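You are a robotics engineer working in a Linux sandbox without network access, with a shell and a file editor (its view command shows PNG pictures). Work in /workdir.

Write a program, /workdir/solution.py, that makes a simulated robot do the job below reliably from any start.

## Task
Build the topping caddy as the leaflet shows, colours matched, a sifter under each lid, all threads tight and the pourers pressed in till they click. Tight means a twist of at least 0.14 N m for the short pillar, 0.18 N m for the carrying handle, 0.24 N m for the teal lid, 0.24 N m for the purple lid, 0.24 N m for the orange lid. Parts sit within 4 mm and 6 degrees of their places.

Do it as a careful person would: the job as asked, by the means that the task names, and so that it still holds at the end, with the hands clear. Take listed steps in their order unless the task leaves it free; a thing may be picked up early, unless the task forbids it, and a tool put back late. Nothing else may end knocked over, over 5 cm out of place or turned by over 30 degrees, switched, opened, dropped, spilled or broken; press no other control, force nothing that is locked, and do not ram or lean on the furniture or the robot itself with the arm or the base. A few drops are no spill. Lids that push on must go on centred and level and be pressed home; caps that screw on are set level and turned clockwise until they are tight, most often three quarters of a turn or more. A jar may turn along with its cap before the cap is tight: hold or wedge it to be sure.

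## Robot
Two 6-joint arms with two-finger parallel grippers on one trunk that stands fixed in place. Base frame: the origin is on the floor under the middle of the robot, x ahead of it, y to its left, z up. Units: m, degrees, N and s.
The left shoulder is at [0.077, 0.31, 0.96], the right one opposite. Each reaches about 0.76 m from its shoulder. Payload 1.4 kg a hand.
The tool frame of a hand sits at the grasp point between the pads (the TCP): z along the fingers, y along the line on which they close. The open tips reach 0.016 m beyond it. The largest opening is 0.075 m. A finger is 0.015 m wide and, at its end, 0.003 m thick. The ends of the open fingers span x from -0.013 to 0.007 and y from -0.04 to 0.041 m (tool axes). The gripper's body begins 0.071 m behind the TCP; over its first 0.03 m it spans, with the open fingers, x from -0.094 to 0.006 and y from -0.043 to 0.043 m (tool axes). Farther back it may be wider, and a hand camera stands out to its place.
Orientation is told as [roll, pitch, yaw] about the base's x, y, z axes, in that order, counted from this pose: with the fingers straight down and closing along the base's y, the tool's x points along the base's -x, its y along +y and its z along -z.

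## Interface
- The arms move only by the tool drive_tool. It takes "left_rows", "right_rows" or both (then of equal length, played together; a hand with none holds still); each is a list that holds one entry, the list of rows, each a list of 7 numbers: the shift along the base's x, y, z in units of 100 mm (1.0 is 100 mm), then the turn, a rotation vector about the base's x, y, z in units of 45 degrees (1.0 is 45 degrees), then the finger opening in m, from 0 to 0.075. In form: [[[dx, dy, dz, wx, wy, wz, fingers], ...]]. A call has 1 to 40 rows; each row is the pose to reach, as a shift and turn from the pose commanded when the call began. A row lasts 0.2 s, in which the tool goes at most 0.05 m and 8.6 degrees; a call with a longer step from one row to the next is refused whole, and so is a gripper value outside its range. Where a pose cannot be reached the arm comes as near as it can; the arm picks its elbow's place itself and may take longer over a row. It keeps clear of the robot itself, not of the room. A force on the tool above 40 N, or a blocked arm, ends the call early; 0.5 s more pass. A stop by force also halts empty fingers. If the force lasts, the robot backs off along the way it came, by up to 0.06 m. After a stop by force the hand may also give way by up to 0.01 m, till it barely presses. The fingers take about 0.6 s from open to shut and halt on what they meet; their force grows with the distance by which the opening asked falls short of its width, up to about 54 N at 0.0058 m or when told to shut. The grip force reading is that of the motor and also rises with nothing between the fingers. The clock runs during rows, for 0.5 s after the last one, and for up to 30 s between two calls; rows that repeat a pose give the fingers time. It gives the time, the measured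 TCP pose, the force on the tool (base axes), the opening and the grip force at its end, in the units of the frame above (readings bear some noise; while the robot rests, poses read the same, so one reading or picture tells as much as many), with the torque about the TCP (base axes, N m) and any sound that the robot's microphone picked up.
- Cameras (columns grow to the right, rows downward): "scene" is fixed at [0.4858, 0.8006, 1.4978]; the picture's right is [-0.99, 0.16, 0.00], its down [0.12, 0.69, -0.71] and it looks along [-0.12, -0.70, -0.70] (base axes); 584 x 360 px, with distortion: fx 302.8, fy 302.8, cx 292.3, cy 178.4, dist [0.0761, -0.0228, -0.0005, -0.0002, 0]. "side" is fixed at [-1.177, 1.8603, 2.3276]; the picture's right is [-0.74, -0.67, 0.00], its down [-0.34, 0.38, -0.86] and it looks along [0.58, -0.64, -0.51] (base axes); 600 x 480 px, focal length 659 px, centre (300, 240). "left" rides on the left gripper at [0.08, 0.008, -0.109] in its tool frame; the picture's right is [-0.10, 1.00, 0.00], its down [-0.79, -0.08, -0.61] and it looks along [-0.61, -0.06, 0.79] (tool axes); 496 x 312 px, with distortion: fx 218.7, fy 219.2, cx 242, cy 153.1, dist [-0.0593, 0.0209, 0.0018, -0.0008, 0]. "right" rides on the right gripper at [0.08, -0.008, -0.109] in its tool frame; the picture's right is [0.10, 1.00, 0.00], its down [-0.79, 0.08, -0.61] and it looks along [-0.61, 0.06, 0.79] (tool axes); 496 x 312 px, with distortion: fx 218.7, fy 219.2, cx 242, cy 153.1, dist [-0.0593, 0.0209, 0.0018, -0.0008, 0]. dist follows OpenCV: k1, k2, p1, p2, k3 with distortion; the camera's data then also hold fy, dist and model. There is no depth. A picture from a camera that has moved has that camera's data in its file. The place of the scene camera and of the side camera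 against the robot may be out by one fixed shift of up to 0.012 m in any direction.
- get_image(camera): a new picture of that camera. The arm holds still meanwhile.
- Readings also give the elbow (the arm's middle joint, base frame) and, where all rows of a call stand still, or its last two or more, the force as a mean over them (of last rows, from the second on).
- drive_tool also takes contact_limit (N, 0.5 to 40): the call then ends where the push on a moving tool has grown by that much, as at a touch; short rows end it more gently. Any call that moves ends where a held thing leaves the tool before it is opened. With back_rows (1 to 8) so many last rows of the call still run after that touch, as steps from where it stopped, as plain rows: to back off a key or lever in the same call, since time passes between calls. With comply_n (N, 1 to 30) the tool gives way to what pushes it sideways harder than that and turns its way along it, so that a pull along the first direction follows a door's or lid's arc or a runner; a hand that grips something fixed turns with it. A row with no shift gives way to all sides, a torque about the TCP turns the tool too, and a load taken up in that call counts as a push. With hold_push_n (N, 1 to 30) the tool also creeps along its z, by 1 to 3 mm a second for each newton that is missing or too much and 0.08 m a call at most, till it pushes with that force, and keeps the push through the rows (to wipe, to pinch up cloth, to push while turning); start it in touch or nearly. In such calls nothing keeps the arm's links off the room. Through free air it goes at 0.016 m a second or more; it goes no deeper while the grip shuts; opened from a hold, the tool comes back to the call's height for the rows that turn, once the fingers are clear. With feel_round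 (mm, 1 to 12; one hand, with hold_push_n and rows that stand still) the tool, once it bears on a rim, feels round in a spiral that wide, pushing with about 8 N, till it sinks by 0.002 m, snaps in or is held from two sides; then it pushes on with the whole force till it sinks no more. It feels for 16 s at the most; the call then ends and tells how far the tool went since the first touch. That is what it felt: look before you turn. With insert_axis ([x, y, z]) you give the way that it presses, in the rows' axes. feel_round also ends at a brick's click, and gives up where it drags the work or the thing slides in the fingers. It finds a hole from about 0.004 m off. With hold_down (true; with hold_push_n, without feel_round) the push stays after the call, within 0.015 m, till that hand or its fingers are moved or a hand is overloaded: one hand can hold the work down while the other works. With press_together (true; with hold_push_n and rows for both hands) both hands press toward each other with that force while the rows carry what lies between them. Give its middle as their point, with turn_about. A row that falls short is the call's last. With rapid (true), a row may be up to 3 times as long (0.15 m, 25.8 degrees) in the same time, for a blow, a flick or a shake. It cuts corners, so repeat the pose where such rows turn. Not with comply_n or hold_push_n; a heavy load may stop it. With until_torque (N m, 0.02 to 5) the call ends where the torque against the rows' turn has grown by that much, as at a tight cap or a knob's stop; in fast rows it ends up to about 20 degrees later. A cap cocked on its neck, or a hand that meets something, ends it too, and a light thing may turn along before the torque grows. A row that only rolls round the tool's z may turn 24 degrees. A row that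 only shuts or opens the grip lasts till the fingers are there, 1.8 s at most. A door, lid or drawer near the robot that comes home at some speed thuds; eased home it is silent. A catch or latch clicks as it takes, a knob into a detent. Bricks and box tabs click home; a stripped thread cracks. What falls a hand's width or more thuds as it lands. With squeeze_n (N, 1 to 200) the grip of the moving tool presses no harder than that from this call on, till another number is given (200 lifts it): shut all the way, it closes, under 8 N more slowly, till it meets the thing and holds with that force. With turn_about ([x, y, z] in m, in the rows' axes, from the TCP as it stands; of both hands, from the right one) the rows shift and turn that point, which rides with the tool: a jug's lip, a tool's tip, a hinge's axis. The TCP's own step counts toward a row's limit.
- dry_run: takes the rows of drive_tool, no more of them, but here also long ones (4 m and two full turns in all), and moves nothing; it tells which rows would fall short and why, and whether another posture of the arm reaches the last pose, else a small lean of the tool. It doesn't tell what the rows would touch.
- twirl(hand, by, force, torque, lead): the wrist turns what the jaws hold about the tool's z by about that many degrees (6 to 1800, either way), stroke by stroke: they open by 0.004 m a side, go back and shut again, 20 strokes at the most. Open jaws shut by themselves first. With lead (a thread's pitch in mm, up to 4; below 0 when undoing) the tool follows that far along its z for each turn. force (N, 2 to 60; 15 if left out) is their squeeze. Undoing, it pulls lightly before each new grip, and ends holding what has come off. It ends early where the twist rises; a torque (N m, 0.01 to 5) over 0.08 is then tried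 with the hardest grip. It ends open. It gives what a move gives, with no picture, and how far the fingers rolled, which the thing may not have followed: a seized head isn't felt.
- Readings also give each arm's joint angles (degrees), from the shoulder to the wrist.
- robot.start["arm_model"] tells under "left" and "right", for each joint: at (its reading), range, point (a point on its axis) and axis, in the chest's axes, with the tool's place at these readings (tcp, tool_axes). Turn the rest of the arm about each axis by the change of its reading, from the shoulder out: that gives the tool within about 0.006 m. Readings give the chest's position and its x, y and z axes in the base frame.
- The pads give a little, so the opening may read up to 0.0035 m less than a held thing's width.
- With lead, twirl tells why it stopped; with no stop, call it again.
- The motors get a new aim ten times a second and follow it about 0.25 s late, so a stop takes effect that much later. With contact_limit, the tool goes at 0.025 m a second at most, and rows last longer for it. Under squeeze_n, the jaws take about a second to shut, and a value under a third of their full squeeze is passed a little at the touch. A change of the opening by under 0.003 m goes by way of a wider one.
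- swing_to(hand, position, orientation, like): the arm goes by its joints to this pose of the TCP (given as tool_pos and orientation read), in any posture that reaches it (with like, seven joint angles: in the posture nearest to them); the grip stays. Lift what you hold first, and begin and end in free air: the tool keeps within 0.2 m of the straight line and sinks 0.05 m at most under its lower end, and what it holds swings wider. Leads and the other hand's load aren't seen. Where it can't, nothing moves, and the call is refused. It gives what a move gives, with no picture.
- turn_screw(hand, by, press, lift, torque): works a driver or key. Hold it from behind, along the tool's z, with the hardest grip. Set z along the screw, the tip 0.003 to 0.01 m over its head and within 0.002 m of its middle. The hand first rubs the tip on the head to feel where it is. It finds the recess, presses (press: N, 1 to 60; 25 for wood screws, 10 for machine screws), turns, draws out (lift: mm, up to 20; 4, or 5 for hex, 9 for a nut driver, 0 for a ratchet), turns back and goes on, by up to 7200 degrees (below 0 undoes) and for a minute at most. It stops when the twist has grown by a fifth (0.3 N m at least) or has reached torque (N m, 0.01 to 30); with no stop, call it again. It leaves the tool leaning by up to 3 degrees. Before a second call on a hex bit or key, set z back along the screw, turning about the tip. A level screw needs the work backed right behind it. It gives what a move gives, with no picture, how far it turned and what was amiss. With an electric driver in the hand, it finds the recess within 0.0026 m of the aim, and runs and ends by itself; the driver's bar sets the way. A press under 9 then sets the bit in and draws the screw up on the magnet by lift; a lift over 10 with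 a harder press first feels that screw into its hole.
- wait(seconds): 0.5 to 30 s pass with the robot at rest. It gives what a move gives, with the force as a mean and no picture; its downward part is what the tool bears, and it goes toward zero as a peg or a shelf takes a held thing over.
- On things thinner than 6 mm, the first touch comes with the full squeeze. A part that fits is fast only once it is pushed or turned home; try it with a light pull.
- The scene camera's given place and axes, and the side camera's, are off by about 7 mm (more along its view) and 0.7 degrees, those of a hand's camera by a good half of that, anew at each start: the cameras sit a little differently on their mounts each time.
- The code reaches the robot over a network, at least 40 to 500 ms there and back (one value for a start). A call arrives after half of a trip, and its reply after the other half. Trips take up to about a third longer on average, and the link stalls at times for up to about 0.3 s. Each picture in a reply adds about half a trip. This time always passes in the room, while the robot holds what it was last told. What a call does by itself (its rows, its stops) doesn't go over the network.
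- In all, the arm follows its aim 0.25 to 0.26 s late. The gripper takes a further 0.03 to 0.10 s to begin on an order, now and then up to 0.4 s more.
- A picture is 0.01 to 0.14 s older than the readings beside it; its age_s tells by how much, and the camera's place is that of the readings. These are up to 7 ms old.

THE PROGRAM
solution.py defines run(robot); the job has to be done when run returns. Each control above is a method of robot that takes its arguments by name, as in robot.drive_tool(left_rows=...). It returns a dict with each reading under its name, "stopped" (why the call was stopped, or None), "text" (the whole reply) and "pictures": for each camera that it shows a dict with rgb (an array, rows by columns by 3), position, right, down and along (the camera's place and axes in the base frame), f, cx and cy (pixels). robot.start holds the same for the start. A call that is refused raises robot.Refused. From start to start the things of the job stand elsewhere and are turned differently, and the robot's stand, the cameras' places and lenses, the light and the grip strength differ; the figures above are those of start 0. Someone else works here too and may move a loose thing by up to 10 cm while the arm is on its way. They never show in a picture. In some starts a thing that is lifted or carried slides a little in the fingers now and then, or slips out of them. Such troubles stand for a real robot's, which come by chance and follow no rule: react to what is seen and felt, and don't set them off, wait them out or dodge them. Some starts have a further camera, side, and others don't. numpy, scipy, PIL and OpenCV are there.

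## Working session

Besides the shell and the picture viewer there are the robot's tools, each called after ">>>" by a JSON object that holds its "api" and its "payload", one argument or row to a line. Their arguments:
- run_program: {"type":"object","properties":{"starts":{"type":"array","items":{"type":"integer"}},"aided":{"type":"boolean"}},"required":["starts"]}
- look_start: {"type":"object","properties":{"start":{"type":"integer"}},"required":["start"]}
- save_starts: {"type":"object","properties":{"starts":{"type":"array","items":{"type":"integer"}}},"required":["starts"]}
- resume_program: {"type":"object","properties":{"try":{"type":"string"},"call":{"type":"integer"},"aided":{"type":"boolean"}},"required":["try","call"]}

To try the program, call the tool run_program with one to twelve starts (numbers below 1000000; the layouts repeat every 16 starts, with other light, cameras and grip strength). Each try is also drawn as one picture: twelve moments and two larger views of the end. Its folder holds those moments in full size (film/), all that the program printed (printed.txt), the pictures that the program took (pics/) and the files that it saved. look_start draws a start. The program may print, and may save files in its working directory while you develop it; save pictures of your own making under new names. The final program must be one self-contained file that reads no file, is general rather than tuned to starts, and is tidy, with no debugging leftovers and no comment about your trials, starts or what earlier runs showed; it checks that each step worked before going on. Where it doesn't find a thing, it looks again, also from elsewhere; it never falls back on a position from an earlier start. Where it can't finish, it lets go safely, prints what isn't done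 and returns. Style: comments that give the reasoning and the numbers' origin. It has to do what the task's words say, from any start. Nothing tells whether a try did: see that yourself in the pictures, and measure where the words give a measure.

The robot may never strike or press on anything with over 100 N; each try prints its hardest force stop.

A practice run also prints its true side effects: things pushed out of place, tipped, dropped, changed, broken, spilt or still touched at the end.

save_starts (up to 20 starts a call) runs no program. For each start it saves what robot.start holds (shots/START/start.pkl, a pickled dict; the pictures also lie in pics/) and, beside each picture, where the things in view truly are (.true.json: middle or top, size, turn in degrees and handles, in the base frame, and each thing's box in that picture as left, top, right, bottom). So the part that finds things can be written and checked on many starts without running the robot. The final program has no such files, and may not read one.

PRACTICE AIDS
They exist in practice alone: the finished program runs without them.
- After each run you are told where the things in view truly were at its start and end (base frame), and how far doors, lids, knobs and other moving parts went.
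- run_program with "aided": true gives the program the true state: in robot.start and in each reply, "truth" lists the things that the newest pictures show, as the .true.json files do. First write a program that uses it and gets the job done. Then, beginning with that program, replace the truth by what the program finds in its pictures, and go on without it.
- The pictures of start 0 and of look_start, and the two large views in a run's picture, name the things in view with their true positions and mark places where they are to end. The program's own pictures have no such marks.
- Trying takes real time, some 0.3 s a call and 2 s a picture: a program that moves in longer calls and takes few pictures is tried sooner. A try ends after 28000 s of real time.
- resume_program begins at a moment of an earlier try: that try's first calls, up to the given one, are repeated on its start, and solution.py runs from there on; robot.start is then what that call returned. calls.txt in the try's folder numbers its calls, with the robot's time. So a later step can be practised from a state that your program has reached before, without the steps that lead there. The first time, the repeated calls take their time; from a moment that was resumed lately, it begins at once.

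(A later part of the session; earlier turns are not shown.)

View /workdir/v/m113.png

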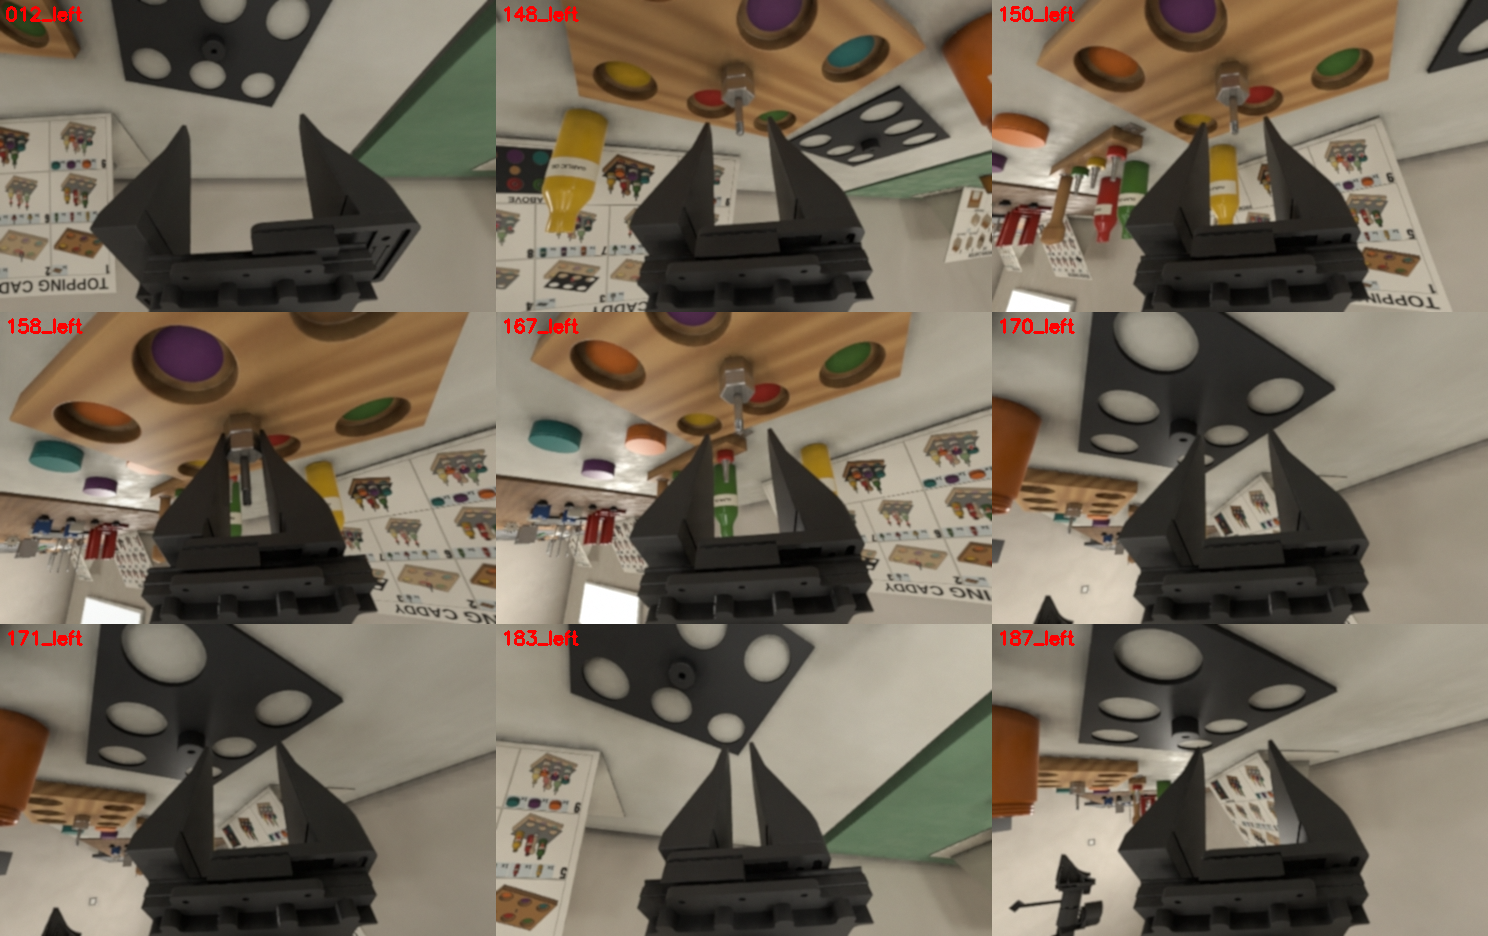

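```bash
cd /workdir/dev; cat x3.py; cat mk.py; cat rp.py; python3 mk.py x3.py; head -20 ../solution.py; sed -n 1,400p ../src/e_view.py
```

```text
def experiment(r):
    whole(r)
# usage: mk.py experiment.py   -> solution.py runs dev/<experiment> on top of src
import sys
open('/workdir/solution.py','w').write(f'''import sys; sys.path.insert(0,'/workdir/dev')
import lib, rec, traceback
exec(compile(open('/workdir/dev/{sys.argv[1]}').read(),'{sys.argv[1]}','exec'),lib.__dict__)
def run(robot):
    r=rec.Recorder(robot)
    out=sys.stdout; sys.stdout=open('log.txt','w',buffering=1); end='ok'
    try: lib.experiment(r)
    except Exception as x: traceback.print_exc(file=sys.stdout); end=repr(x)[:150]
    finally: r.save(); sys.stdout.close(); sys.stdout=out; print(end)
''')
# replays a logged run from a trouble checkpoint: rp.py RUN ck
import lib,sys,time
from lib import *
class Replay:
    class Refused(Exception): pass
    def __init__(s,log,n): s.all=log; s.log=log[:n]; s.latest=[]
    def nxt(s,name):
        e=s.all[len(s.log)]; assert e[0]==name,(len(s.log),e[0],name); s.log.append(e); s.latest=e[2].get('truth') or s.latest; return e[2]
    def drive_tool(s,**k): return s.nxt('drive_tool')
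    def get_image(s,**k): return s.nxt('get_image')
def replay(run,ck):
    st,log=loadrun(run); b=load_ck(run,ck); b.robot=Replay(log,int(ck[7:])); b.checkpoint=lambda *a:None; return b
import sys; sys.path.insert(0,'/workdir/dev')
import lib, rec, traceback
exec(compile(open('/workdir/dev/x3.py').read(),'x3.py','exec'),lib.__dict__)
def run(robot):
    r=rec.Recorder(robot)
    out=sys.stdout; sys.stdout=open('log.txt','w',buffering=1); end='ok'
    try: lib.experiment(r)
    except Exception as x: traceback.print_exc(file=sys.stdout); end=repr(x)[:150]
    finally: r.save(); sys.stdout.close(); sys.stdout=out; print(end)

# -------------------------------------------------------------------- vision

# Hue (degrees), its tolerance and the least saturation of each paint, after white balance.
PAINTS = {'yellow': (44.5, 7, 0.50), 'red': (5, 9, 0.50), 'green': (97, 25, 0.30), 'orange': (23, 7, 0.58),
          'purple': (292, 25, 0.28), 'teal': (181, 20, 0.32), 'wood': (30, 7, 0.28), 'rim': (30, 9, 0.28)}
HOLE, DULL = MATERIALS.index('hole'), MATERIALS.index('dull')
# Paint turns grey where it shines, and steel mirrors anything. Where a part is well expected, such
# pixels count this much; in a search they would let too much pass.
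GLOSS = 0.6


def ramp(x, zero, one):
    return np.clip((x - zero) / (one - zero), 0, 1)


def sample(image, uv):
    """Bilinear values of an image at pixel positions of shape (m, n, 2)."""
    pieces = np.array_split(uv.astype(np.float32), uv.shape[1] // 30000 + 1, 1)     # remap's size limit
    return np.hstack([cv2.remap(image, p, None, cv2.INTER_LINEAR, borderMode=cv2.BORDER_REPLICATE) for p in pieces])


class Fit:
    """A model laid on a picture: how it had to be nudged, and how much of its outline agreed."""

    def __init__(self, nudge=None, before=None, after=None, matched=0, shown=0, tint=0.0):
        self.nudge, self.before, self.after, self.matched, self.shown = nudge, before, after, matched, shown
        self.share = matched / max(shown, 1)
        self.tint = tint        # the share that agreed in its colour too

    def surprise(self):
        """The nudge, in standard deviations of what was expected."""
        return np.sqrt(self.nudge @ np.linalg.solve(self.before, self.nudge))


class View:
    """One picture, with the means to fit the parts' outlines to it."""

    def __init__(self, picture, camera, whites):
        self.camera = camera
        self.focal = np.array([picture['f'], picture['fy']])
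        self.centre = np.array([picture['cx'], picture['cy']])
        self.lens = np.array(picture['dist'], float)
        rgb = picture['rgb'].astype(np.float32)
        self.size = np.array(rgb.shape[1::-1])
        # The bright, pale pixels are mostly the white bench. `whites` gathers them over a camera's pictures.
        value = rgb.max(2)
        pale = (rgb.min(2) > 0.7 * value) & (value > np.percentile(value, 75))
        if pale.mean() > 0.05 or not whites:
            whites.append(np.median(rgb[pale], 0))
        self.rgb = rgb / np.median(whites, 0).astype(np.float32)
        self.soft = cv2.GaussianBlur(self.rgb, (0, 0), 1.2)
        self.hsv = cv2.split(cv2.cvtColor(cv2.GaussianBlur(self.rgb, (0, 0), 0.6), cv2.COLOR_RGB2HSV))
        # How much darker a pixel is than what lies round it, where that is so in every direction.
        grey = np.log(cv2.GaussianBlur(self.rgb.mean(2), (0, 0), 1.0) + 0.05)
        self.dip = np.min([cv2.morphologyEx(grey, cv2.MORPH_BLACKHAT, k.astype(np.uint8))
                           for k in (np.ones((1, 11)), np.ones((11, 1)), np.eye(9), np.eye(9)[::-1])], 0)
        self.maps, self.screens = {}, {}

    def before(self, part):
        """All that may hide this part."""
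        return [screen for owner, group in self.screens.items() if owner is not part for screen in group]

    def likeness(self, material):
        """For each pixel, from 0 to 1, how well it could be that material."""
        if material not in self.maps:
            hue, saturation, value = self.hsv
            if material in PAINTS:
                middle, tolerance, least = PAINTS[material]
                like = ramp(np.abs(wrap(hue - middle, 360)), 1.6 * tolerance, 0.7 * tolerance)
                like *= ramp(saturation, least - 0.12, least) * ramp(value, 0.05, 0.12)
                if material == 'wood':
                    like *= ramp(saturation, 0.68, 0.56)
            elif material == 'steel':
                like = ramp(saturation, 0.5, 0.3) * ramp(value, 0.3, 0.45)
            elif material == 'dull':
                like = np.zeros_like(hue)
            elif material == 'hole':
                like = ramp(self.dip, 0.01, 0.08) * ramp(cv2.GaussianBlur(saturation, (0, 0), 2), 0.45, 0.3)
            else:
                like = ramp(saturation, 0.4, 0.25) * ramp(value, 0.62, 0.45)
            self.maps[material] = like.astype(np.float32)
        return self.maps[material]

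    def like_at(self, material, uv, gloss=0.0):
        like = np.zeros(uv.shape[:2], np.float32)
        for m in np.unique(material):
            name, at = MATERIALS[m], uv[material == m]
            shiny = ramp(sample(self.hsv[1], at), 0.5, 0.3) if name in OILS + SPICES else name in ('steel', 'dull')
            like[material == m] = np.maximum(sample(self.likeness(name), at), gloss * shiny)
        return like

    def pixels(self, P):
        """Where points in the room (..., 3) show, and which of them are in the picture."""
        C = self.camera.world()
        Q = (P - C[:3, 3]) @ C[:3, :3]
        xy = Q[..., :2] / np.maximum(Q[..., 2:], 1e-3)
        r2 = np.minimum((xy ** 2).sum(-1, keepdims=True), 4)
        k1, k2, p1, p2, k3 = self.lens
        gain, tangential = 1 + r2 * (k1 + r2 * (k2 + r2 * k3)), np.array([p2, p1])
        uv = self.centre + self.focal * (xy * (gain + 2 * xy @ tangential[:, None]) + tangential * r2)
        return uv, (Q[..., 2] > 0.02) & (r2[..., 0] < 4) & ((uv > 3) & (uv < self.size - 4)).all(-1)

    def project(self, P):
        """As `pixels`, with the derivatives of the pixels by the points in between."""
        uv, inside = self.pixels(P)
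        return uv, np.stack([self.pixels(P + 1e-5 * axis)[0] - uv for axis in (X, Y, Z)], 2) / 1e-5, inside

    def rays(self, step):
        """A grid of pixels and their directions in the room."""
        uv = np.mgrid[2:self.size[0] - 2:step, 2:self.size[1] - 2:step].reshape(2, -1).T.astype(float)
        xy = cv2.undistortPoints((uv - self.centre)[:, None] / self.focal, np.eye(3), self.lens)[:, 0]
        return uv, unit(np.c_[xy, np.ones(len(xy))]) @ self.camera.world()[:3, :3].T

    def edge_score(self, at, normal, material, gloss=0.0):
        """From 0 to 1, how well the pixels `at` (n, m, 2) could be the edge of that material (n)."""
        inner, outer = at - 2 * normal, at + 2 * normal
        contrast = np.linalg.norm(sample(self.soft, inner) - sample(self.soft, outer), axis=2)
        score = contrast / (contrast + 0.15) * self.like_at(material, inner, gloss)
        if (material == HOLE).any():
            score[material == HOLE] = 3 * sample(self.likeness('hole'), at[material == HOLE])
        return score * ((at > 0) & (at < self.size)).all(2)

    def guesses(self, shape, tilt, floor, free, screens):
        """Rough poses, best first, that a part with this tilt could have. `free` tells where there is room for it."""
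        eye = self.camera.world()[:3, 3]
        uv, rays = self.rays(5 if shape.radius > 0.1 else 1 if shape is SIFTER else 2)
        height = floor + shape.anchor * np.cos(tilt) + shape.radius * np.sin(tilt)
        P = eye + rays * (height - eye[2]) / np.minimum(rays[:, 2:], -0.2)
        like = self.likeness(shape.material)
        if shape.material == 'steel':       # as pale as the bench, but not as even
            like = like * (cv2.blur(np.abs(cv2.Laplacian(self.soft[..., 1], -1)), (9, 9)) > 0.004)
        near = np.linalg.norm(P - eye, axis=1) < 0.25 + 5 * shape.size       # farther off it is too small to be sure of
        like = sample(like if shape is SIFTER else cv2.blur(like, (5, 5)), uv[None])[0]
        keep = near & (rays[:, 2] < -0.3) & (like > 0.4)
        keep[keep] = free(P[keep]) & ~hidden(screens, eye, P[keep])
        P = P[keep]
        if not len(P):
            return []
        if tilt:        # from one stance to the next, its far end moves by 6 mm
            step = 6 * MM / max(shape.anchor, shape.height - shape.anchor) / np.sin(tilt)
            stances = [tilted(yaw, tilt) for yaw in np.arange(0, 2 * np.pi, step)]
        else:
            stances = [rot(Z * yaw) for yaw in (np.arange(0, shape.symmetry, 7.5 * DEG) if shape.probes else [0])]
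        judge = self.probe_scores if shape.probes else self.outline_scores
        scores = np.array([judge(shape, P - R[:, 2] * shape.anchor, R) for R in stances])
        score, found = scores.max(0), []
        while len(found) < 4 and score.max() > (0.55 if shape.probes else 0.2):
            i = np.argmax(score)
            R = stances[np.argmax(scores[:, i])]
            found.append(pose(P[i] - R[:, 2] * shape.anchor, R))
            score[np.linalg.norm(P - P[i], axis=1) < min(0.8 * shape.radius, 0.03)] = 0
        return found

    def probe_scores(self, shape, P, R):
        """Scores each place, for a part with the axes R, by the colours at its probes."""
        uv, inside = self.pixels(P + np.array([R @ point for point, _, _ in shape.probes])[:, None])
        agree = [1 - np.abs(wanted - sample(self.likeness(material), at[None])[0])
                 for at, (_, material, wanted) in zip(uv, shape.probes)]
        return (inside * agree).mean(0)

    def outline_scores(self, shape, P, R):
        """Scores each place, for a part with the axes R, by its outline. That hardly changes within 6 cm."""
        score, cells = np.zeros(len(P)), np.round(P[:, :2] / 0.06) @ [1, 1j]
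        for cell in np.unique(cells):
            i = cells == cell
            edges = shape.edges((self.camera.world()[:3, 3] - P[i].mean(0)) @ R)
            keep = np.flatnonzero(edges[3] != DULL)
            points, _, outward, material = (a[keep[::len(keep) // 36 + 1]] for a in edges)
            if len(points):
                at, beyond = (self.pixels(P[i] + (Q @ R.T)[:, None])[0] for Q in (points, points + 1e-3 * outward))
                score[i] = self.edge_score(at, unit(beyond - at), material).mean(0)
        return score

    def reversed(self, shape, T, screens):
        """An open shaker's outline is much the same end for end, but its label and thread are in the upper half.
        True if, at the pose T, it is clearly the lower half that varies more along the axis."""
        eye = self.camera.world()[:3, 3]
        facing = np.arctan2(*apply(inverse(T), eye)[1::-1])
        a, z = np.meshgrid(facing + np.linspace(-45, 45, 13) * DEG,
                           np.linspace(0.04, 0.96, 61) * shape.height, indexing='ij')
        P = apply(T, np.stack([shape.radius * np.cos(a), shape.radius * np.sin(a), z], -1))
        uv, shown = self.pixels(P)
        shown &= ~hidden(screens, eye, P.reshape(-1, 3)).reshape(shown.shape)
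        pairs = shown[:, 1:] & shown[:, :-1]
        steps = np.abs(np.diff(sample(self.rgb, uv), axis=1)).sum(2) * (pairs & pairs[:, ::-1])
        self.ratio = steps[:, :30].sum() / (steps[:, 30:].sum() + 1e-9), shown.mean()  # DEV
        return shown.mean() > 0.7 and steps[:, :30].sum() > 1.3 * steps[:, 30:].sum()

    def outline(self, edges, T, screens, gloss=0.0):
        """The visible edge samples of a model at pose T: pixels, normals, motion per nudge, materials."""
        P, tangent, outward, material = edges(apply(inverse(T), self.camera.world()[:3, 3]))
        P = apply(T, P)
        uv, slope, keep = self.project(P)
        keep &= (material != DULL) | (gloss > 0)
        keep[keep] = ~hidden(screens, self.camera.world()[:3, 3], P[keep])
        along = np.einsum('nij,nj->ni', slope, tangent @ T[:3, :3].T)
        # Samples that crowd closer than 2.5 pixels would only repeat each other.
        density = np.minimum(1, np.linalg.norm(along, axis=1) * EDGE_STEP / 2.5)
        keep &= np.diff(np.floor(np.cumsum(density)), prepend=0) > 0
        P, uv, slope, along, outward = P[keep], uv[keep], slope[keep], unit(along[keep]), outward[keep]
        normal = along[:, ::-1] * [1, -1]
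        normal *= np.sign(np.einsum('ni,nij,nj->n', normal, slope, outward @ T[:3, :3].T))[:, None]
        motion = np.concatenate([slope, np.cross((P - T[:3, 3])[:, None], slope)], 2)
        self.points = apply(inverse(T), P), tangent[keep]  # DEV
        return uv, normal, motion, material[keep]

    def search(self, outline, cov, gloss):
        """The likeliest nudge within `cov`, by random trials that close in on the best so far."""
        pick = slice(None, None, len(outline[0]) // 120 + 1)
        uv, normal, motion, material = (a[pick] for a in outline)
        root = np.linalg.cholesky(cov)
        random = np.random.default_rng(0)
        best = np.zeros(6)
        for count, width in ((1500, 1.3), (400, 0.6), (300, 0.35), (200, 0.2), (200, 0.1)):
            trials = best + width * random.normal(size=(count, 6)) * (np.arange(count) > 0)[:, None]
            at = uv[:, None] + np.einsum('nij,mj->nmi', motion @ root, trials)
            score = self.edge_score(at, normal[:, None], material, gloss).mean(0)
            best = trials[np.argmax(score - 0.002 * (trials ** 2).sum(1))]
        return root @ best

    def edge_offsets(self, outline, reach, gloss=0.0):
        """For each sample, how far along its normal the picture's edge lies, and how clear that is."""
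        uv, normal, _, material = outline
        s = np.arange(-reach - 2.5, reach + 2.6, 0.5)
        at = uv[:, None] + s[:, None] * normal[:, None]
        along = normal[:, None, ::-1] * [1, -1]
        colours = sum(sample(self.rgb, at + k * along) for k in (-0.8, 0, 0.8)) / 3
        step = np.linalg.norm(colours[:, 4:] - colours[:, :-4], axis=2)[:, 2:-2]
        like, dots = self.like_at(material, at[:, 1:-9], gloss), material == HOLE
        if dots.any():      # for these it is the darkest place that counts
            dark = -cv2.GaussianBlur(colours[dots].mean(2), (0, 0), 2, sigmaY=0.01)[:, 4:-4]
            step[dots] = 0.3 + dark - dark.min(1, keepdims=True)
            like[dots] = sample(self.likeness('hole'), at[dots, 5:-5])
        before, here, after = step[:, :-2], step[:, 1:-1], step[:, 2:]
        s = s[5:-5]
        clear = (here >= before) & (here > after) & (here > 0.035)
        clear = clear * here / (here + 0.12) * like
        i, k = np.arange(len(uv)), np.argmax(clear * np.exp(-0.5 * (1.3 * s / reach) ** 2), 1)
        peak = 0.5 * (before - after)[i, k] / np.minimum((before - 2 * here + after)[i, k], -1e-6)
        return s[k] + 0.5 * np.clip(peak, -1, 1), clear[i, k]

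    def bias(self, T, size):
        """Shading and rounded corners bias any one view. An outline is off by a quarter pixel, and the model
        by 0.3 mm; the distance, which follows from the size in the picture, suffers most (6 mm for a lid)."""
        ray = T[:3, 3] - self.camera.world()[:3, 3]
        across = 0.001 * length(ray)
        scale = (0.3 * MM + across) / size * (1 + (40 * MM / size) ** 2)
        cov = np.diag(np.square([across] * 3 + [scale / 2] * 3))
        cov[:3, :3] += np.outer(ray, ray) * scale ** 2
        return cov

    def fit(self, edges, size, T, cov, screens, gloss=0.0):
        """Lays a model on the picture. T is where it is expected, `cov` how far that may be off."""
        cov = cov + self.bias(T, size)
        outline = self.outline(edges, T, screens, gloss)
        if len(outline[0]) < 10:
            return Fit()
        across = np.einsum('ni,nij->nj', outline[1], outline[2])
        wide = np.sqrt(((across @ cov) * across).sum(1).mean()) > 1.2       # pixels
        starts = [self.search(outline, cov, gloss)] if wide else []
        if gloss or not wide:
            starts.append(np.zeros(6))
        fits = [self.refine(edges, T, cov, screens, gloss, start) for start in starts]
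        return max(fits, key=lambda fit: fit.share - min(0.015 * fit.surprise() ** 2, 0.12) if fit.shown else -1)

    def refine(self, edges, T, cov, screens, gloss, start):
        """Draws the model, nudged by `start`, to the nearest edges in the picture."""
        d = np.r_[start, 0]     # the nudge, and a swelling of the whole outline in pixels
        prior = np.linalg.inv(np.pad(cov, (0, 1)) + np.diag([0] * 6 + [0.15 ** 2]))
        for reach in (4, 2.5, 2):
            uv, normal, motion, material = outline = self.outline(edges, nudged(T, d), screens, gloss)
            if len(uv) < 10:
                return Fit()
            offset, clear = self.edge_offsets(outline, reach, gloss)
            dots = (material == HOLE) & ((material == HOLE).sum() >= 16)
            # A sifter's dots are sure, while its outline comes and goes. An edge is good to 0.3 pixels.
            trust = np.where(dots == dots.any(), clear, 0.3 * clear) / 0.3 ** 2
            A = np.c_[np.einsum('ni,nij->nj', normal, motion), np.ones(len(uv))]
            target = offset + A[:, :6] @ d[:6]
            for scale in (reach / 2, reach / 3, reach / 4, reach / 4):
                weight = trust / (1 + ((target - A @ d) / scale) ** 2) ** 2
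                information = prior + (A.T * weight) @ A
                d = np.linalg.solve(information, (A.T * weight) @ target)
        matched = (np.abs(target - A @ d) < 1) & (clear > 0.12)
        tinted = matched & (dots | (self.like_at(material, (uv - 4 * normal)[:, None])[:, 0] > 0.3))
        if dots.any() and (not gloss or matched[dots].mean() > matched.mean()):
            matched, tinted = matched[dots], tinted[dots]
        return Fit(d[:6], cov, np.linalg.inv(information)[:6, :6], int(matched.sum()), len(matched), tinted.mean())


def hidden(screens, eye, P):
    """Which points lie behind one of the screens: (solid, inverse pose, centre, size, margin)."""
    out = np.zeros(len(P), bool)
    ray = P - eye
    for solid, back, centre, size, margin in screens:
        t = np.clip(ray @ (centre - eye) / (ray ** 2).sum(1), 0, 1)
        near = ~out & (((eye + t[:, None] * ray - centre) ** 2).sum(1) < (size + margin) ** 2)
        if near.any():
            out[near] = solid.hides(apply(back, eye), apply(back, P[near]), margin)
    return out
```

>>> {"api": "run_program", "payload": {
  "starts": [113],
  "aided": true
}}

```text
start 113: the program ran to its end; ended at 1720 s after 799 calls; force stops 0; side effects: none; picture: runs/048_start113/film.png
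truly, at the start (base frame, m): caddy base middle [0.513, 0.073, 0.757], turned -94.0 degrees; guard plate middle [0.595, 0.353, 0.751], turned -102.0 degrees; green cruet middle [0.616, -0.225, 0.807], turned -117.0 degrees; red cruet middle [0.632, -0.351, 0.807], turned -82.0 degrees; yellow cruet middle [0.673, -0.06, 0.807], turned -86.0 degrees; teal shaker middle [0.43, 0.373, 0.784], turned -73.0 degrees; sifter insert middle [0.336, 0.276, 0.749], turned -91.0 degrees; purple shaker middle [0.428, 0.464, 0.784], turned -95.0 degrees; sifter insert middle [0.345, 0.343, 0.749], turned -82.0 degrees; orange shaker middle [0.418, 0.255, 0.784], turned -80.0 degrees; sifter insert middle [0.354, 0.454, 0.749], turned -67.0 degrees; short pillar middle [0.432, -0.108, 0.768], turned -56.0 degrees; carrying handle middle [0.535, -0.32, 0.813], turned -90.0 degrees; green pourer middle [0.535, -0.26, 0.776], turned -90.0 degrees; red pourer middle [0.535, -0.14, 0.776], turned -90.0 degrees; yellow pourer middle [0.535, -0.2, 0.776], turned -90.0 degrees
truly, at the end (base frame, m): caddy base middle [0.429, -0.013, 0.757], turned -106.0 degrees; guard plate middle [0.43, -0.013, 0.801], turned -106.0 degrees; green cruet middle [0.5, 0.048, 0.819], turned -86.0 degrees; red cruet middle [0.48, -0.026, 0.819], turned 93.0 degrees; yellow cruet middle [0.456, -0.103, 0.819], turned -81.0 degrees; teal shaker middle [0.402, 0.076, 0.796], turned -66.0 degrees; sifter insert middle [0.38, 0.002, 0.841], turned 71.0 degrees; purple shaker middle [0.38, 0.002, 0.796], turned 45.0 degrees; sifter insert middle [0.358, -0.072, 0.841], turned -124.0 degrees; orange shaker middle [0.358, -0.072, 0.796], turned -45.0 degrees; sifter insert middle [0.402, 0.076, 0.841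], turned -121.0 degrees; short pillar middle [0.429, -0.013, 0.793], turned -40.0 degrees; carrying handle middle [0.429, -0.013, 0.879], turned -54.0 degrees; green pourer middle [0.5, 0.048, 0.903], turned -56.0 degrees; red pourer middle [0.48, -0.026, 0.903], turned -98.0 degrees; yellow pourer middle [0.456, -0.103, 0.903], turned -76.0 degrees
ok
```

```bash
cd /workdir; grep -n -i -E "plate|TROUBLE" runs/048_start113/log.txt | head -40; sed -n 1,200p dev/lib.py; grep -n "PLATE" src/b_shapes.py; cat runs/047_start113/pics/170_left.json | head -c 900
```

```text
46:[132] score plate 0.88
47:[132] plan plate left h 17 lean 38 head -70 tilt 0
48:[135]    see l plate 350/357 s 0.8 [0.2 0.4 0.4 0.1 0.  0.1]
50:[143]    see l plate 346/374 s 1.1 [ 0.1  0.6  0.6 -0.1 -0.1  0.1]
52:[152]    lowered plate -0.5 [ 0.3  0.9 -0.5] err [ 0 -1 0]t0 F [0.1, 0.4, 1.5]
53:## checkpoint plate_in call 152 t=357.5
55:[156]    see l plate 304/358 s 2.9 [ 1.8 -0.5 -0.2  0.1  0.1  0.4]
56:[156] DONE plate [-0.2  1.2  0. ] t0.1 [429 -13 801] -106.0 0 [429 -13 757] -106.0 0 [429 -13 757] -106.0 0 wall 286 cpu 14
import glob,sys,pickle
for _f in sorted(glob.glob('/workdir/src/*.py')): exec(compile(open(_f).read(),_f,'exec'))
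np.set_printoptions(suppress=True,linewidth=220,precision=3)
def overlay(pic,items,scale=2,crop=None,flip=True):
    im=cv2.resize(pic['rgb'][...,::-1],None,fx=scale,fy=scale,interpolation=cv2.INTER_CUBIC)
    for uv,col in items:
        for q in uv:
            if np.abs(q).max()<2000: cv2.circle(im,tuple((((q+.5)*scale-.5)*16).astype(int).tolist()),16,col,-1,cv2.LINE_AA,4)
    if crop: im=im[crop[1]*scale:crop[3]*scale,crop[0]*scale:crop[2]*scale]
    return cv2.rotate(im,cv2.ROTATE_180) if flip else im
sys.path.insert(0,'/workdir')
from mont import mont
def truth_of(start):
    import json
    out=[]
    for f in sorted(glob.glob(f'/workdir/shots/{start%16}/pics/*.true.json')):
        for t in json.load(open(f))['things']:
            if not any(t['name']==o['name'] and np.allclose(t['centre'],o['centre'],atol=.003) for o in out): out.append(t)
    return out
TN={'base':'caddy base','plate':'guard plate','pillar':'short pillar','handle':'carrying handle'}
def compare(p,truth):
    n=TN.get(p.name,'sifter insert' if 'sifter' in p.name else p.name)
    c=[t for t in truth if t['name']==n]
    if not c: return None
    t=min(c,key=lambda t:length(np.array(t['centre'])-p.middle()))
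    return (p.middle()-t['centre'])*1e3,t
def drawall(b,view,pic,scale=2,crop=None):
    items=[]
    for p in b.things():
        if p is b.rack: continue
        o=view.outline(p.shape.edges,p.world(),[s for k,g in b.screens(view.camera.parent).items() if k is not p for s in g])
        items.append((o[0],(0,255,0)))
    return overlay(pic,items,scale,crop)
def loadrun(run):
    f=glob.glob(f'/workdir/runs/{run}*/log.pkl')[0]
    return pickle.load(open(f,'rb'))
def alltruth(st,log):
    out=[]
    for r in [st]+[x[2] for x in log]:
        for t in r.get('truth') or []:
            if not any(t['name']==o['name'] and np.allclose(t['centre'],o['centre'],atol=.003) for o in out): out.append(t)
    return out
class Fake:
    def get_image(s,camera): return s.next
def relook(run,note):
    st,log=loadrun(run); r=Fake(); r.start=st; b=Bench(r); b.note=lambda *a:note(b,*a)
    for i,(n,k,rep) in enumerate(log):
        if 'left_tool_pos' in rep:
            for a in b.arms: a.read(rep)
        if n=='get_image':
            r.next=rep; b.i=i; b.pic=rep['pictures'][k['camera']]; b.look(b.left if k['camera']=='left' else b.right)
    return b,alltruth(st,log)
exec(compile(open('/workdir/dev/dv.py').read(),'dv.py','exec'))
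245:PLATE = Shape('plate', 146, 22, 'black', 4, [
{"position": [0.5422, 0.4831, 0.867], "right": [0.9313, 0.3427, 0.1232], "down": [0.0197, -0.3854, 0.9226], "along": [0.3636, -0.8567, -0.3657], "f": 218.7, "cx": 242.0, "cy": 153.1, "fy": 219.2, "dist": [-0.0593, 0.0209, 0.0018, -0.0008, 0], "model": "radial", "age_s": 0.044}
```

```bash
cd /workdir; cat src/c_belief.py; sed -n 1,110p src/d_arm.py; sed -n 225,262p src/b_shapes.py; sed -n 100,175p src/b_shapes.py
```

```text
# -------------------------------------------------------------------- belief
# One Kalman filter holds the errors of both arms, of the cameras' mounts and of every part's
# pose. A picture only tells where a part is relative to a camera; the filter shares that out.

class Belief:
    def __init__(self):
        self.cov = np.zeros((0, 0))
        self.owners = []

    def add(self, owner, sigma):
        n, m = len(self.cov), len(sigma)
        self.cov = np.pad(self.cov, (0, m))
        self.cov[n:, n:] = np.diag(np.square(sigma))
        self.owners.append(owner)
        return slice(n, n + m)

    def replace(self, slot, J, sigma):
        """The states in `slot` become J times the old state, plus fresh noise."""
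        rows = J @ self.cov
        self.cov[slot, :], self.cov[:, slot] = rows, rows.T
        self.cov[slot, slot] = rows @ J.T + np.diag(np.square(sigma))

    def loosen(self, slot, sigma, axes=np.eye(3)):
        self.cov[slot, slot] += both(axes) @ np.diag(np.square(sigma)) @ both(axes).T

    def correct(self, J, before, found, after):
        """J times the state had covariance `before`; it was `found`, with covariance `after`."""
        gain = np.linalg.solve(before, J @ self.cov).T
        self.cov -= gain @ (before - after) @ gain.T
        self.cov = (self.cov + self.cov.T) / 2
        step = gain @ found
        for owner in self.owners:
            owner.correct(step[owner.slot])

    def observe(self, J, found, sigma):
        """J times the state was measured as `found`, with independent errors `sigma`."""
        before = J @ self.cov @ J.T + 1e-14 * np.eye(len(J))
        gain = before @ np.linalg.inv(before + np.diag(np.square(sigma)))
        self.correct(J, before, gain @ found, before - gain @ before)


class Body:
    """Something with a pose in the room (`world`) that depends on the filter's state (`jacobian`)."""

    def relative_jacobian(self, other):
        if other is None:
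            return self.jacobian()
        return self.jacobian() - lever(self.world()[:3, 3] - other.world()[:3, 3]) @ other.jacobian()


class Frame(Body):
    """An uncertain pose, relative to a parent frame or (parent None) to the room."""

    def __init__(self, belief, parent, local, sigma):
        self.belief, self.parent, self.local = belief, parent, local
        self.slot = belief.add(self, sigma)

    def correct(self, step):
        self.local = nudged(self.local, step)

    def world(self):
        return self.parent.world() @ self.local if self.parent else self.local

    def jacobian(self):
        """How the pose in the room is nudged by each of the filter's states."""
        if self.parent:
            R = self.parent.world()[:3, :3]
            J = lever(R @ self.local[:3, 3]) @ self.parent.jacobian()
        else:
            R, J = np.eye(3), np.zeros((6, len(self.belief.cov)))
        J[:, self.slot] += both(R)
        return J

    def hand_over(self, parent, sigma):
        """From now on it rides with `parent`; the change may have disturbed it by `sigma`."""
        T = parent.world() if parent else np.eye(4)
        J = both(T[:3, :3].T) @ self.relative_jacobian(parent)
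        self.parent, self.local = parent, inverse(T) @ self.world()
        self.belief.replace(self.slot, J, sigma)

    def put(self, parent, local, sigma):
        """Forgets what was known and takes it to be at `local`."""
        self.parent, self.local = parent, local
        self.belief.replace(self.slot, np.zeros((6, len(self.belief.cov))), sigma)


class Part(Frame):
    def __init__(self, belief, name, shape, foot=TABLE):
        super().__init__(belief, None, pose(), np.zeros(6))
        self.name, self.shape = name, shape
        self.foot = foot        # the height at which it is laid out
        self.seat = None        # once it is built in
        self.fast = False       # once it is screwed or pressed home
        self.known = False
        self.fallen = False     # then it may be lying on its side
        self.sightings = self.misses = 0
        self.tried = []         # the holds that have been used on it in this step

    def middle(self):
        return apply(self.world(), Z * self.shape.height / 2)

    def gaps(self, P):
        """How far points in the room are from it, as seen from above."""
        T = self.world()
        if tilt_of(T) > LYING:
            return self.shape.distance(apply(inverse(T), P * [1, 1, 0] + Z * T[2, 3]))
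        return self.shape.footprint(apply(inverse(T), P))

    def bottom(self):
        """The lowest of the parts that this one is built on, or itself."""
        return self.parent.bottom() if isinstance(self.parent, Part) else self

    def carrier(self):
        return self.bottom().parent



# ----------------------------------------------------------------------- arm

# Link sizes from robot.start['arm_model'].
SHOULDER, SHOULDER_OFFSET, UPPER_ARM, FOREARM, WRIST = np.array([0.06, 0.3, 0]), 0.02, 0.264, (0.245, 0.060), 0.074
WRIST_IN_TOOL = np.array([-0.044, 0, -0.1663])
GEAR = np.array([80, 80, 80, 10, 10, 10.0])     # N m/rad, from the lag of each joint under load
STRAIGHT = 34 * DEG     # with the elbow straighter than this, the hand strays from its readings by up to 15 mm
OPEN = 0.075
# How the true arm differs from its readings, as (usual value, spread). Fitted to camera poses that
# were measured against the parts; this model leaves 0.4 mm and 0.06 degrees unexplained.
ZERO_ERRORS = np.zeros(6), np.array([1.2, 1, 1, 3, 2.5, 2.5]) * DEG
BENDING = np.array([0, .05, .01, .3, .6, 0]) * DEG, np.array([0, .03, .03, .2, .4, 0]) * DEG   # per N m of weight
REST = np.zeros(6), np.array([.06, .06, .08, .1, .1, .1]) * DEG     # new with each REST_RANGE of motion
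STAND = np.r_[0, 0, 0, 0, -0.75 * DEG, 0], np.r_[13 * MM, 4 * MM, 4 * MM, 0.3 * DEG, 0.45 * DEG, 0]
REST_RANGE = 15 * DEG
SLACK = np.array([.12, .02, 0, .02, .05, .04]) * DEG    # a joint trails its motor by this much
FRICTION = np.array([.11, .25, .15, .12, .13, .15]) * DEG   # and the motor trails its command by this much
TURNOVER = 0.08 * DEG       # a smaller step back is not worth reversing a joint for


class Arm(Body):
    """Kinematics of one arm, with what is learned about how its readings err."""

    def __init__(self, belief, side, start):
        self.belief, self.side, self.sign = belief, side, 1 if side == 'left' else -1
        model = start['arm_model'][side]
        self.limits = np.array([r for r, axis in zip(model['range'], model['axis']) if length(axis)]) * DEG
        self.shoulder = start['chest position'] + SHOULDER * [1, self.sign, 1]

        self.errors, sigma = np.hstack([ZERO_ERRORS, BENDING, REST, STAND])
        self.slot = belief.add(self, sigma)
        self.joints, self.slack = np.zeros(6), np.zeros(6)
        self.read(start)
        self.command = self.reading         # the pose that rows are counted from
        self.sense = np.zeros(6)            # from -1 to 1, the way that each joint last moved
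        self.sag = np.zeros(6)              # how far the joints hang off their command, friction and load aside
        self.load = 0.0                     # the weight (N) that the hand bears
        self.aim = min(self.width, OPEN)
        self.held = None                    # the part that it carries
        self.pinch, self.slid = 0.0, False  # if the fingers close farther than this, that part has slid in them
        self.origin = None                  # the hold in which it took that part up, and the part's pose then
        self.in_hand = None                 # the part's pose in the hand as it was taken
        self.whites = []

        # The camera's reported place is the tool reading plus the mount, plus a fixed shift.
        picture = start['pictures'][side]
        axes = squared_up([picture[k] for k in ('right', 'down', 'along')])
        self.mount = pose([0.080, 0.0078 * self.sign, -0.1094], self.reading[:3, :3].T @ axes)
        self.camera_shift = picture['position'] - (self.reading @ self.mount)[:3, 3]
        self.camera = Frame(belief, self, self.mount, np.zeros(6))
        belief.loosen(self.camera.slot, spread(2.5, 5, 0.3, 0.3), self.mount[:3, :3])

    def stand(self):
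        return nudged(pose(self.shoulder), self.errors[18:])

    def chain(self, q):
        """Where the tool and the joints truly are at true joint angles q (..., 6)."""
        T, points, _ = self.ideal_chain(q)
        S = self.stand() @ pose(-self.shoulder)
        return S @ T, apply(S, points)

    def solve(self, T):
        """The true joint angles for true tool poses T (..., 4, 4)."""
        return self.ideal_solve(pose(self.shoulder) @ inverse(self.stand()) @ np.asarray(T))

    def ideal_chain(self, q):
        """Tool poses at joint angles q as the robot reckons them, with each joint's point and axis."""
        q1, q2, q3, q4, q5, q6 = np.moveaxis(q[..., None], -2, 0)
        bearing, fore, pitch = -self.sign * q1, q2 + q3 - np.pi / 2, q2 + q3 + q4 - np.pi

        def turn(a, b, angle):
            return np.cos(angle) * a + np.sin(angle) * b, np.cos(angle) * b - np.sin(angle) * a

        out, side = turn(X, Y, bearing)
        (up3, out3), (up4, out4) = turn(Z, out, fore), turn(Z, out, pitch)
        side5, up5 = turn(side, up4, self.sign * (q5 - np.pi / 2))
        out6, side6 = turn(out4, side5, self.sign * q6)
        p2 = self.shoulder + SHOULDER_OFFSET * out
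        p3 = p2 + UPPER_ARM * turn(Z, out, q2)[0]
        p4 = p3 + FOREARM[0] * out3 + FOREARM[1] * up3
        p5 = p4 - WRIST * up4
        T = np.zeros(q.shape[:-1] + (4, 4))
        T[..., :3, :3] = np.stack([-out6, side6, -up5], -1)
        T[..., :3, 3], T[..., 3, 3] = p5 - T[..., :3, :3] @ WRIST_IN_TOOL, 1
        return (T, np.stack([self.shoulder + 0 * out, p2, p3, p4, p5, p5], -2),
                np.stack([-self.sign * Z + 0 * out, side, side, side, self.sign * out4, self.sign * up5], -2))

    def forward(self, q):
        T, points, axes = self.ideal_chain(q)
        return T, np.vstack([np.cross(axes, T[:3, 3] - points).T, axes.T])

    def ideal_solve(self, T):
        """The reverse of `ideal_chain`, elbow up. Out of reach, the elbow is straight."""
        wrist = T[..., :3, 3] + T[..., :3, :3] @ WRIST_IN_TOOL - self.shoulder
        bearing = np.arctan2(wrist[..., 1], wrist[..., 0])
        c, s, R = np.cos(bearing)[..., None], np.sin(bearing)[..., None], T[..., :3, :3] @ FINGERS_DOWN
        out, side = c * R[..., 0, :] + s * R[..., 1, :], c * R[..., 1, :] - s * R[..., 0, :]
        pitch = np.arctan2(out[..., 2], R[..., 2, 2])
        r = np.hypot(wrist[..., 0], wrist[..., 1]) + WRIST * np.sin(pitch) - SHOULDER_OFFSET
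        z = wrist[..., 2] + WRIST * np.cos(pitch)
        fore = np.hypot(*FOREARM)
        bend = np.arccos(np.clip((r * r + z * z - UPPER_ARM ** 2 - fore ** 2) / (2 * UPPER_ARM * fore), -1, 1))
        q2 = np.arctan2(r, z) - np.arctan2(fore * np.sin(bend), UPPER_ARM + fore * np.cos(bend))
        q3 = bend + np.arctan2(FOREARM[1], FOREARM[0])
        return np.stack([-self.sign * bearing, q2, q3, pitch + np.pi - q2 - q3,
                         np.pi / 2 - self.sign * np.arcsin(np.clip(side[..., 2], -1, 1)),
                         self.sign * np.arctan2(side[..., 0], side[..., 1])], -1)

            np.concatenate([np.full(len(e[0]), MATERIALS.index(e[3])) for e in edges]))


# Sizes in mm, measured by fitting these models to close-up pictures of the parts.
OILS, SPICES = ('yellow', 'red', 'green'), ('orange', 'purple', 'teal')
JARS = 'cruet', 'shaker', 'closed shaker'
MATERIALS = (*OILS, *SPICES, 'wood', 'rim', 'black', 'steel', 'hole', 'dull')
# The base's x runs along the two rows and its y from the shakers' row to the cruets' row.
POCKETS = {'green': (-78, 52), 'red': (0, 52), 'yellow': (78, 52),
           'teal': (-78, -52), 'purple': (0, -52), 'orange': (78, -52)}
BOARD = np.array([(116, 88), (-116, 88), (-116, -88), (116, -88)])
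HOLES = np.array(list(POCKETS.values())) * MM
BASE_TOP, POCKET_FLOOR, STUD_TOP = 23, 11, 34

BASE = Shape('base', 146, STUD_TOP, 'wood', BASE_TOP, [
    Prism(BOARD * 0.998, 0, BASE_TOP, 'wood', HOLES, 24.9, POCKET_FLOOR),
    Lathe((3, BASE_TOP), (3, STUD_TOP)),
    *[Mark((*xy, 11.4), 17.9, colour) for colour, xy in POCKETS.items()]], 360,
    [(np.r_[xy, 11.4] * MM, colour, 1) for colour, xy in POCKETS.items()]
    + [(np.array([x, y, BASE_TOP]) * MM, 'wood', 1) for x in (-39, 39) for y in (-60, 60)])
PLATE = Shape('plate', 146, 22, 'black', 4, [
    Prism(BOARD, 0, 4, 'black', HOLES, 25.5),
    Lathe((15, 4), (15, 22))], 180,
    [(np.r_[hole, 0], 'black', 0) for hole in HOLES]
    + [(np.array([x, y, 4]) * MM, 'black', 1)
       for x, y in ((-39, 60), (39, 60), (-39, -60), (39, -60), (-100, 0), (100, 0))])
# A hand that heads along the pillar's x closes on it to 22 mm and holds it firmly; in between, to 25 mm.
PILLAR = Shape('pillar', 13, 57, 'steel', 18, [
    Prism([(12.8 * np.cos(a), 12.8 * np.sin(a)) for a in np.arange(30, 360, 60) * DEG], 0, 26, 'steel'),
    Lathe((2.9, 26, 'steel'), (2.9, 56, 'steel'), (2, 57, 'steel'), (0, 57))], 60)
HANDLE = Shape('handle', 16, 134, 'wood', 118, [
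    Lathe((0, 0, 'steel'), (12, 0, 'steel'), (12, 14), (10.3, 14, 'wood'), (8.7, 95, 'wood'), (15.7, 108.5, 'wood'),
          (15.7, 126, 'wood'), (7.6, 133.4, 'wood'), (0, 133.4))])
SIFTER_DOTS = np.array([(0, 0, 18)]
                       + [(9.5 * np.cos(a * DEG), 9.5 * np.sin(a * DEG), 18) for a in (0, 60, 120, 180, 300)])
SIFTER = Shape('sifter', 21, 18, 'hole', 18, [
    Lathe((0, 0, 'dull'), (17.5, 0, 'dull'), (17.5, 8, 'steel'), (21, 8, 'steel'), (21, 16.7, 'steel'),
          (20, 18, 'steel'), (0, 18)),
        return hidden

    def edges(self, eye):
        front = self.normal @ eye > self.offset
        step = EDGE_STEP * (2 if self.bore else 1)
        for i, (a, b, n) in enumerate(zip(self.corners, self.next, self.normal)):
            if front[i] != front[i - 1]:
                yield *line(a + self.z0 * Z, a + self.z1 * Z, n + self.normal[i - 1]), self.material
            for z, up in ((self.z0, -1), (self.z1, 1)):
                # A block with blind pockets stands on the bench; shadow blurs its lower edges.
                if front[i] != (up * (eye[2] - z) > 0) and (up > 0 or self.floor < 0):
                    yield *line(a + z * Z, b + z * Z, n + up * Z, step), self.material
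        for hole in self.holes:
            for z, up in ((self.z0, -1), (self.z1, 1)):
                P, T, out = circle(np.r_[hole, z], self.bore)
                if self.floor < 0:
                    keep = (((P - eye) * out).sum(1) > 0) != (up * (eye[2] - z) > 0)
                    yield P[keep], T[keep], (up * Z - out)[keep], self.material
                elif up > 0:        # a pocket's wall is darker than the top, so the whole rim shows
                    yield P, T, -out, 'rim'


class Mark:
    """A flat round patch of colour (mm) that faces up."""

    def __init__(self, centre, radius, material):
        self.ring, self.material = circle(np.array(centre) * MM, radius * MM), material

    def distance(self, P):
        return np.ones(len(P))

    def hides(self, eye, P, grow):
        return np.zeros(len(P), bool)

    def edges(self, eye):
        up = eye - self.ring[0][0]
        if up[2] > 0.25 * length(up):       # at a flatter angle it melts into its surroundings
            yield *self.ring, self.material


class Dots(Mark):
    """Small dark holes in a flat top (mm). Each is sampled at its middle, across four directions."""

    def __init__(self, centres):
        a = np.tile(np.arange(4) * 45 * DEG, len(centres))[:, None]
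        # The long tangents keep these samples from being thinned out.
        self.ring = (np.repeat(centres, 4, 0) * MM, 20 * (np.cos(a) * Y - np.sin(a) * X),
                     np.cos(a) * X + np.sin(a) * Y + 9 * Z)
        self.material = 'hole'


def skin(solid, low, high, step, seeds=np.zeros((0, 3))):
    """Points on a solid's surface, about `step` apart, for collision checks."""
    fine = step / 4
    ticks = [np.linspace(a, b, int((b - a) / fine) + 2) for a, b in zip(low, high)]
    grid = np.stack(np.meshgrid(*ticks), -1).reshape(-1, 3)
    depth = solid.distance(grid)
    on = (depth < 1e-4) & (depth > -fine)
    # Of the points in each cell, the one farthest from the middle is kept: it marks an edge if there is one.
    points = grid[on][np.argsort(-np.linalg.norm((grid[on] - (low + high) / 2) / (high - low), axis=1))]
    return np.vstack([seeds, points[np.unique(np.round(points / step), axis=0, return_index=True)[1]]])


class Hull:
    """The convex hull of some points (mm)."""

    def __init__(self, corners, step=12):
        self.corners = np.array(corners, float) * MM
        hull = ConvexHull(self.corners)
        planes = np.unique(hull.equations.round(7), axis=0)
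        self.normal, self.offset = planes[:, :3], -planes[:, 3]
        self.centre = self.corners.mean(0)
        self.size = np.linalg.norm(self.corners - self.centre, axis=1).max()
        self.skin = skin(self, self.corners.min(0), self.corners.max(0), step * MM, self.corners)

    def distance(self, P):
```

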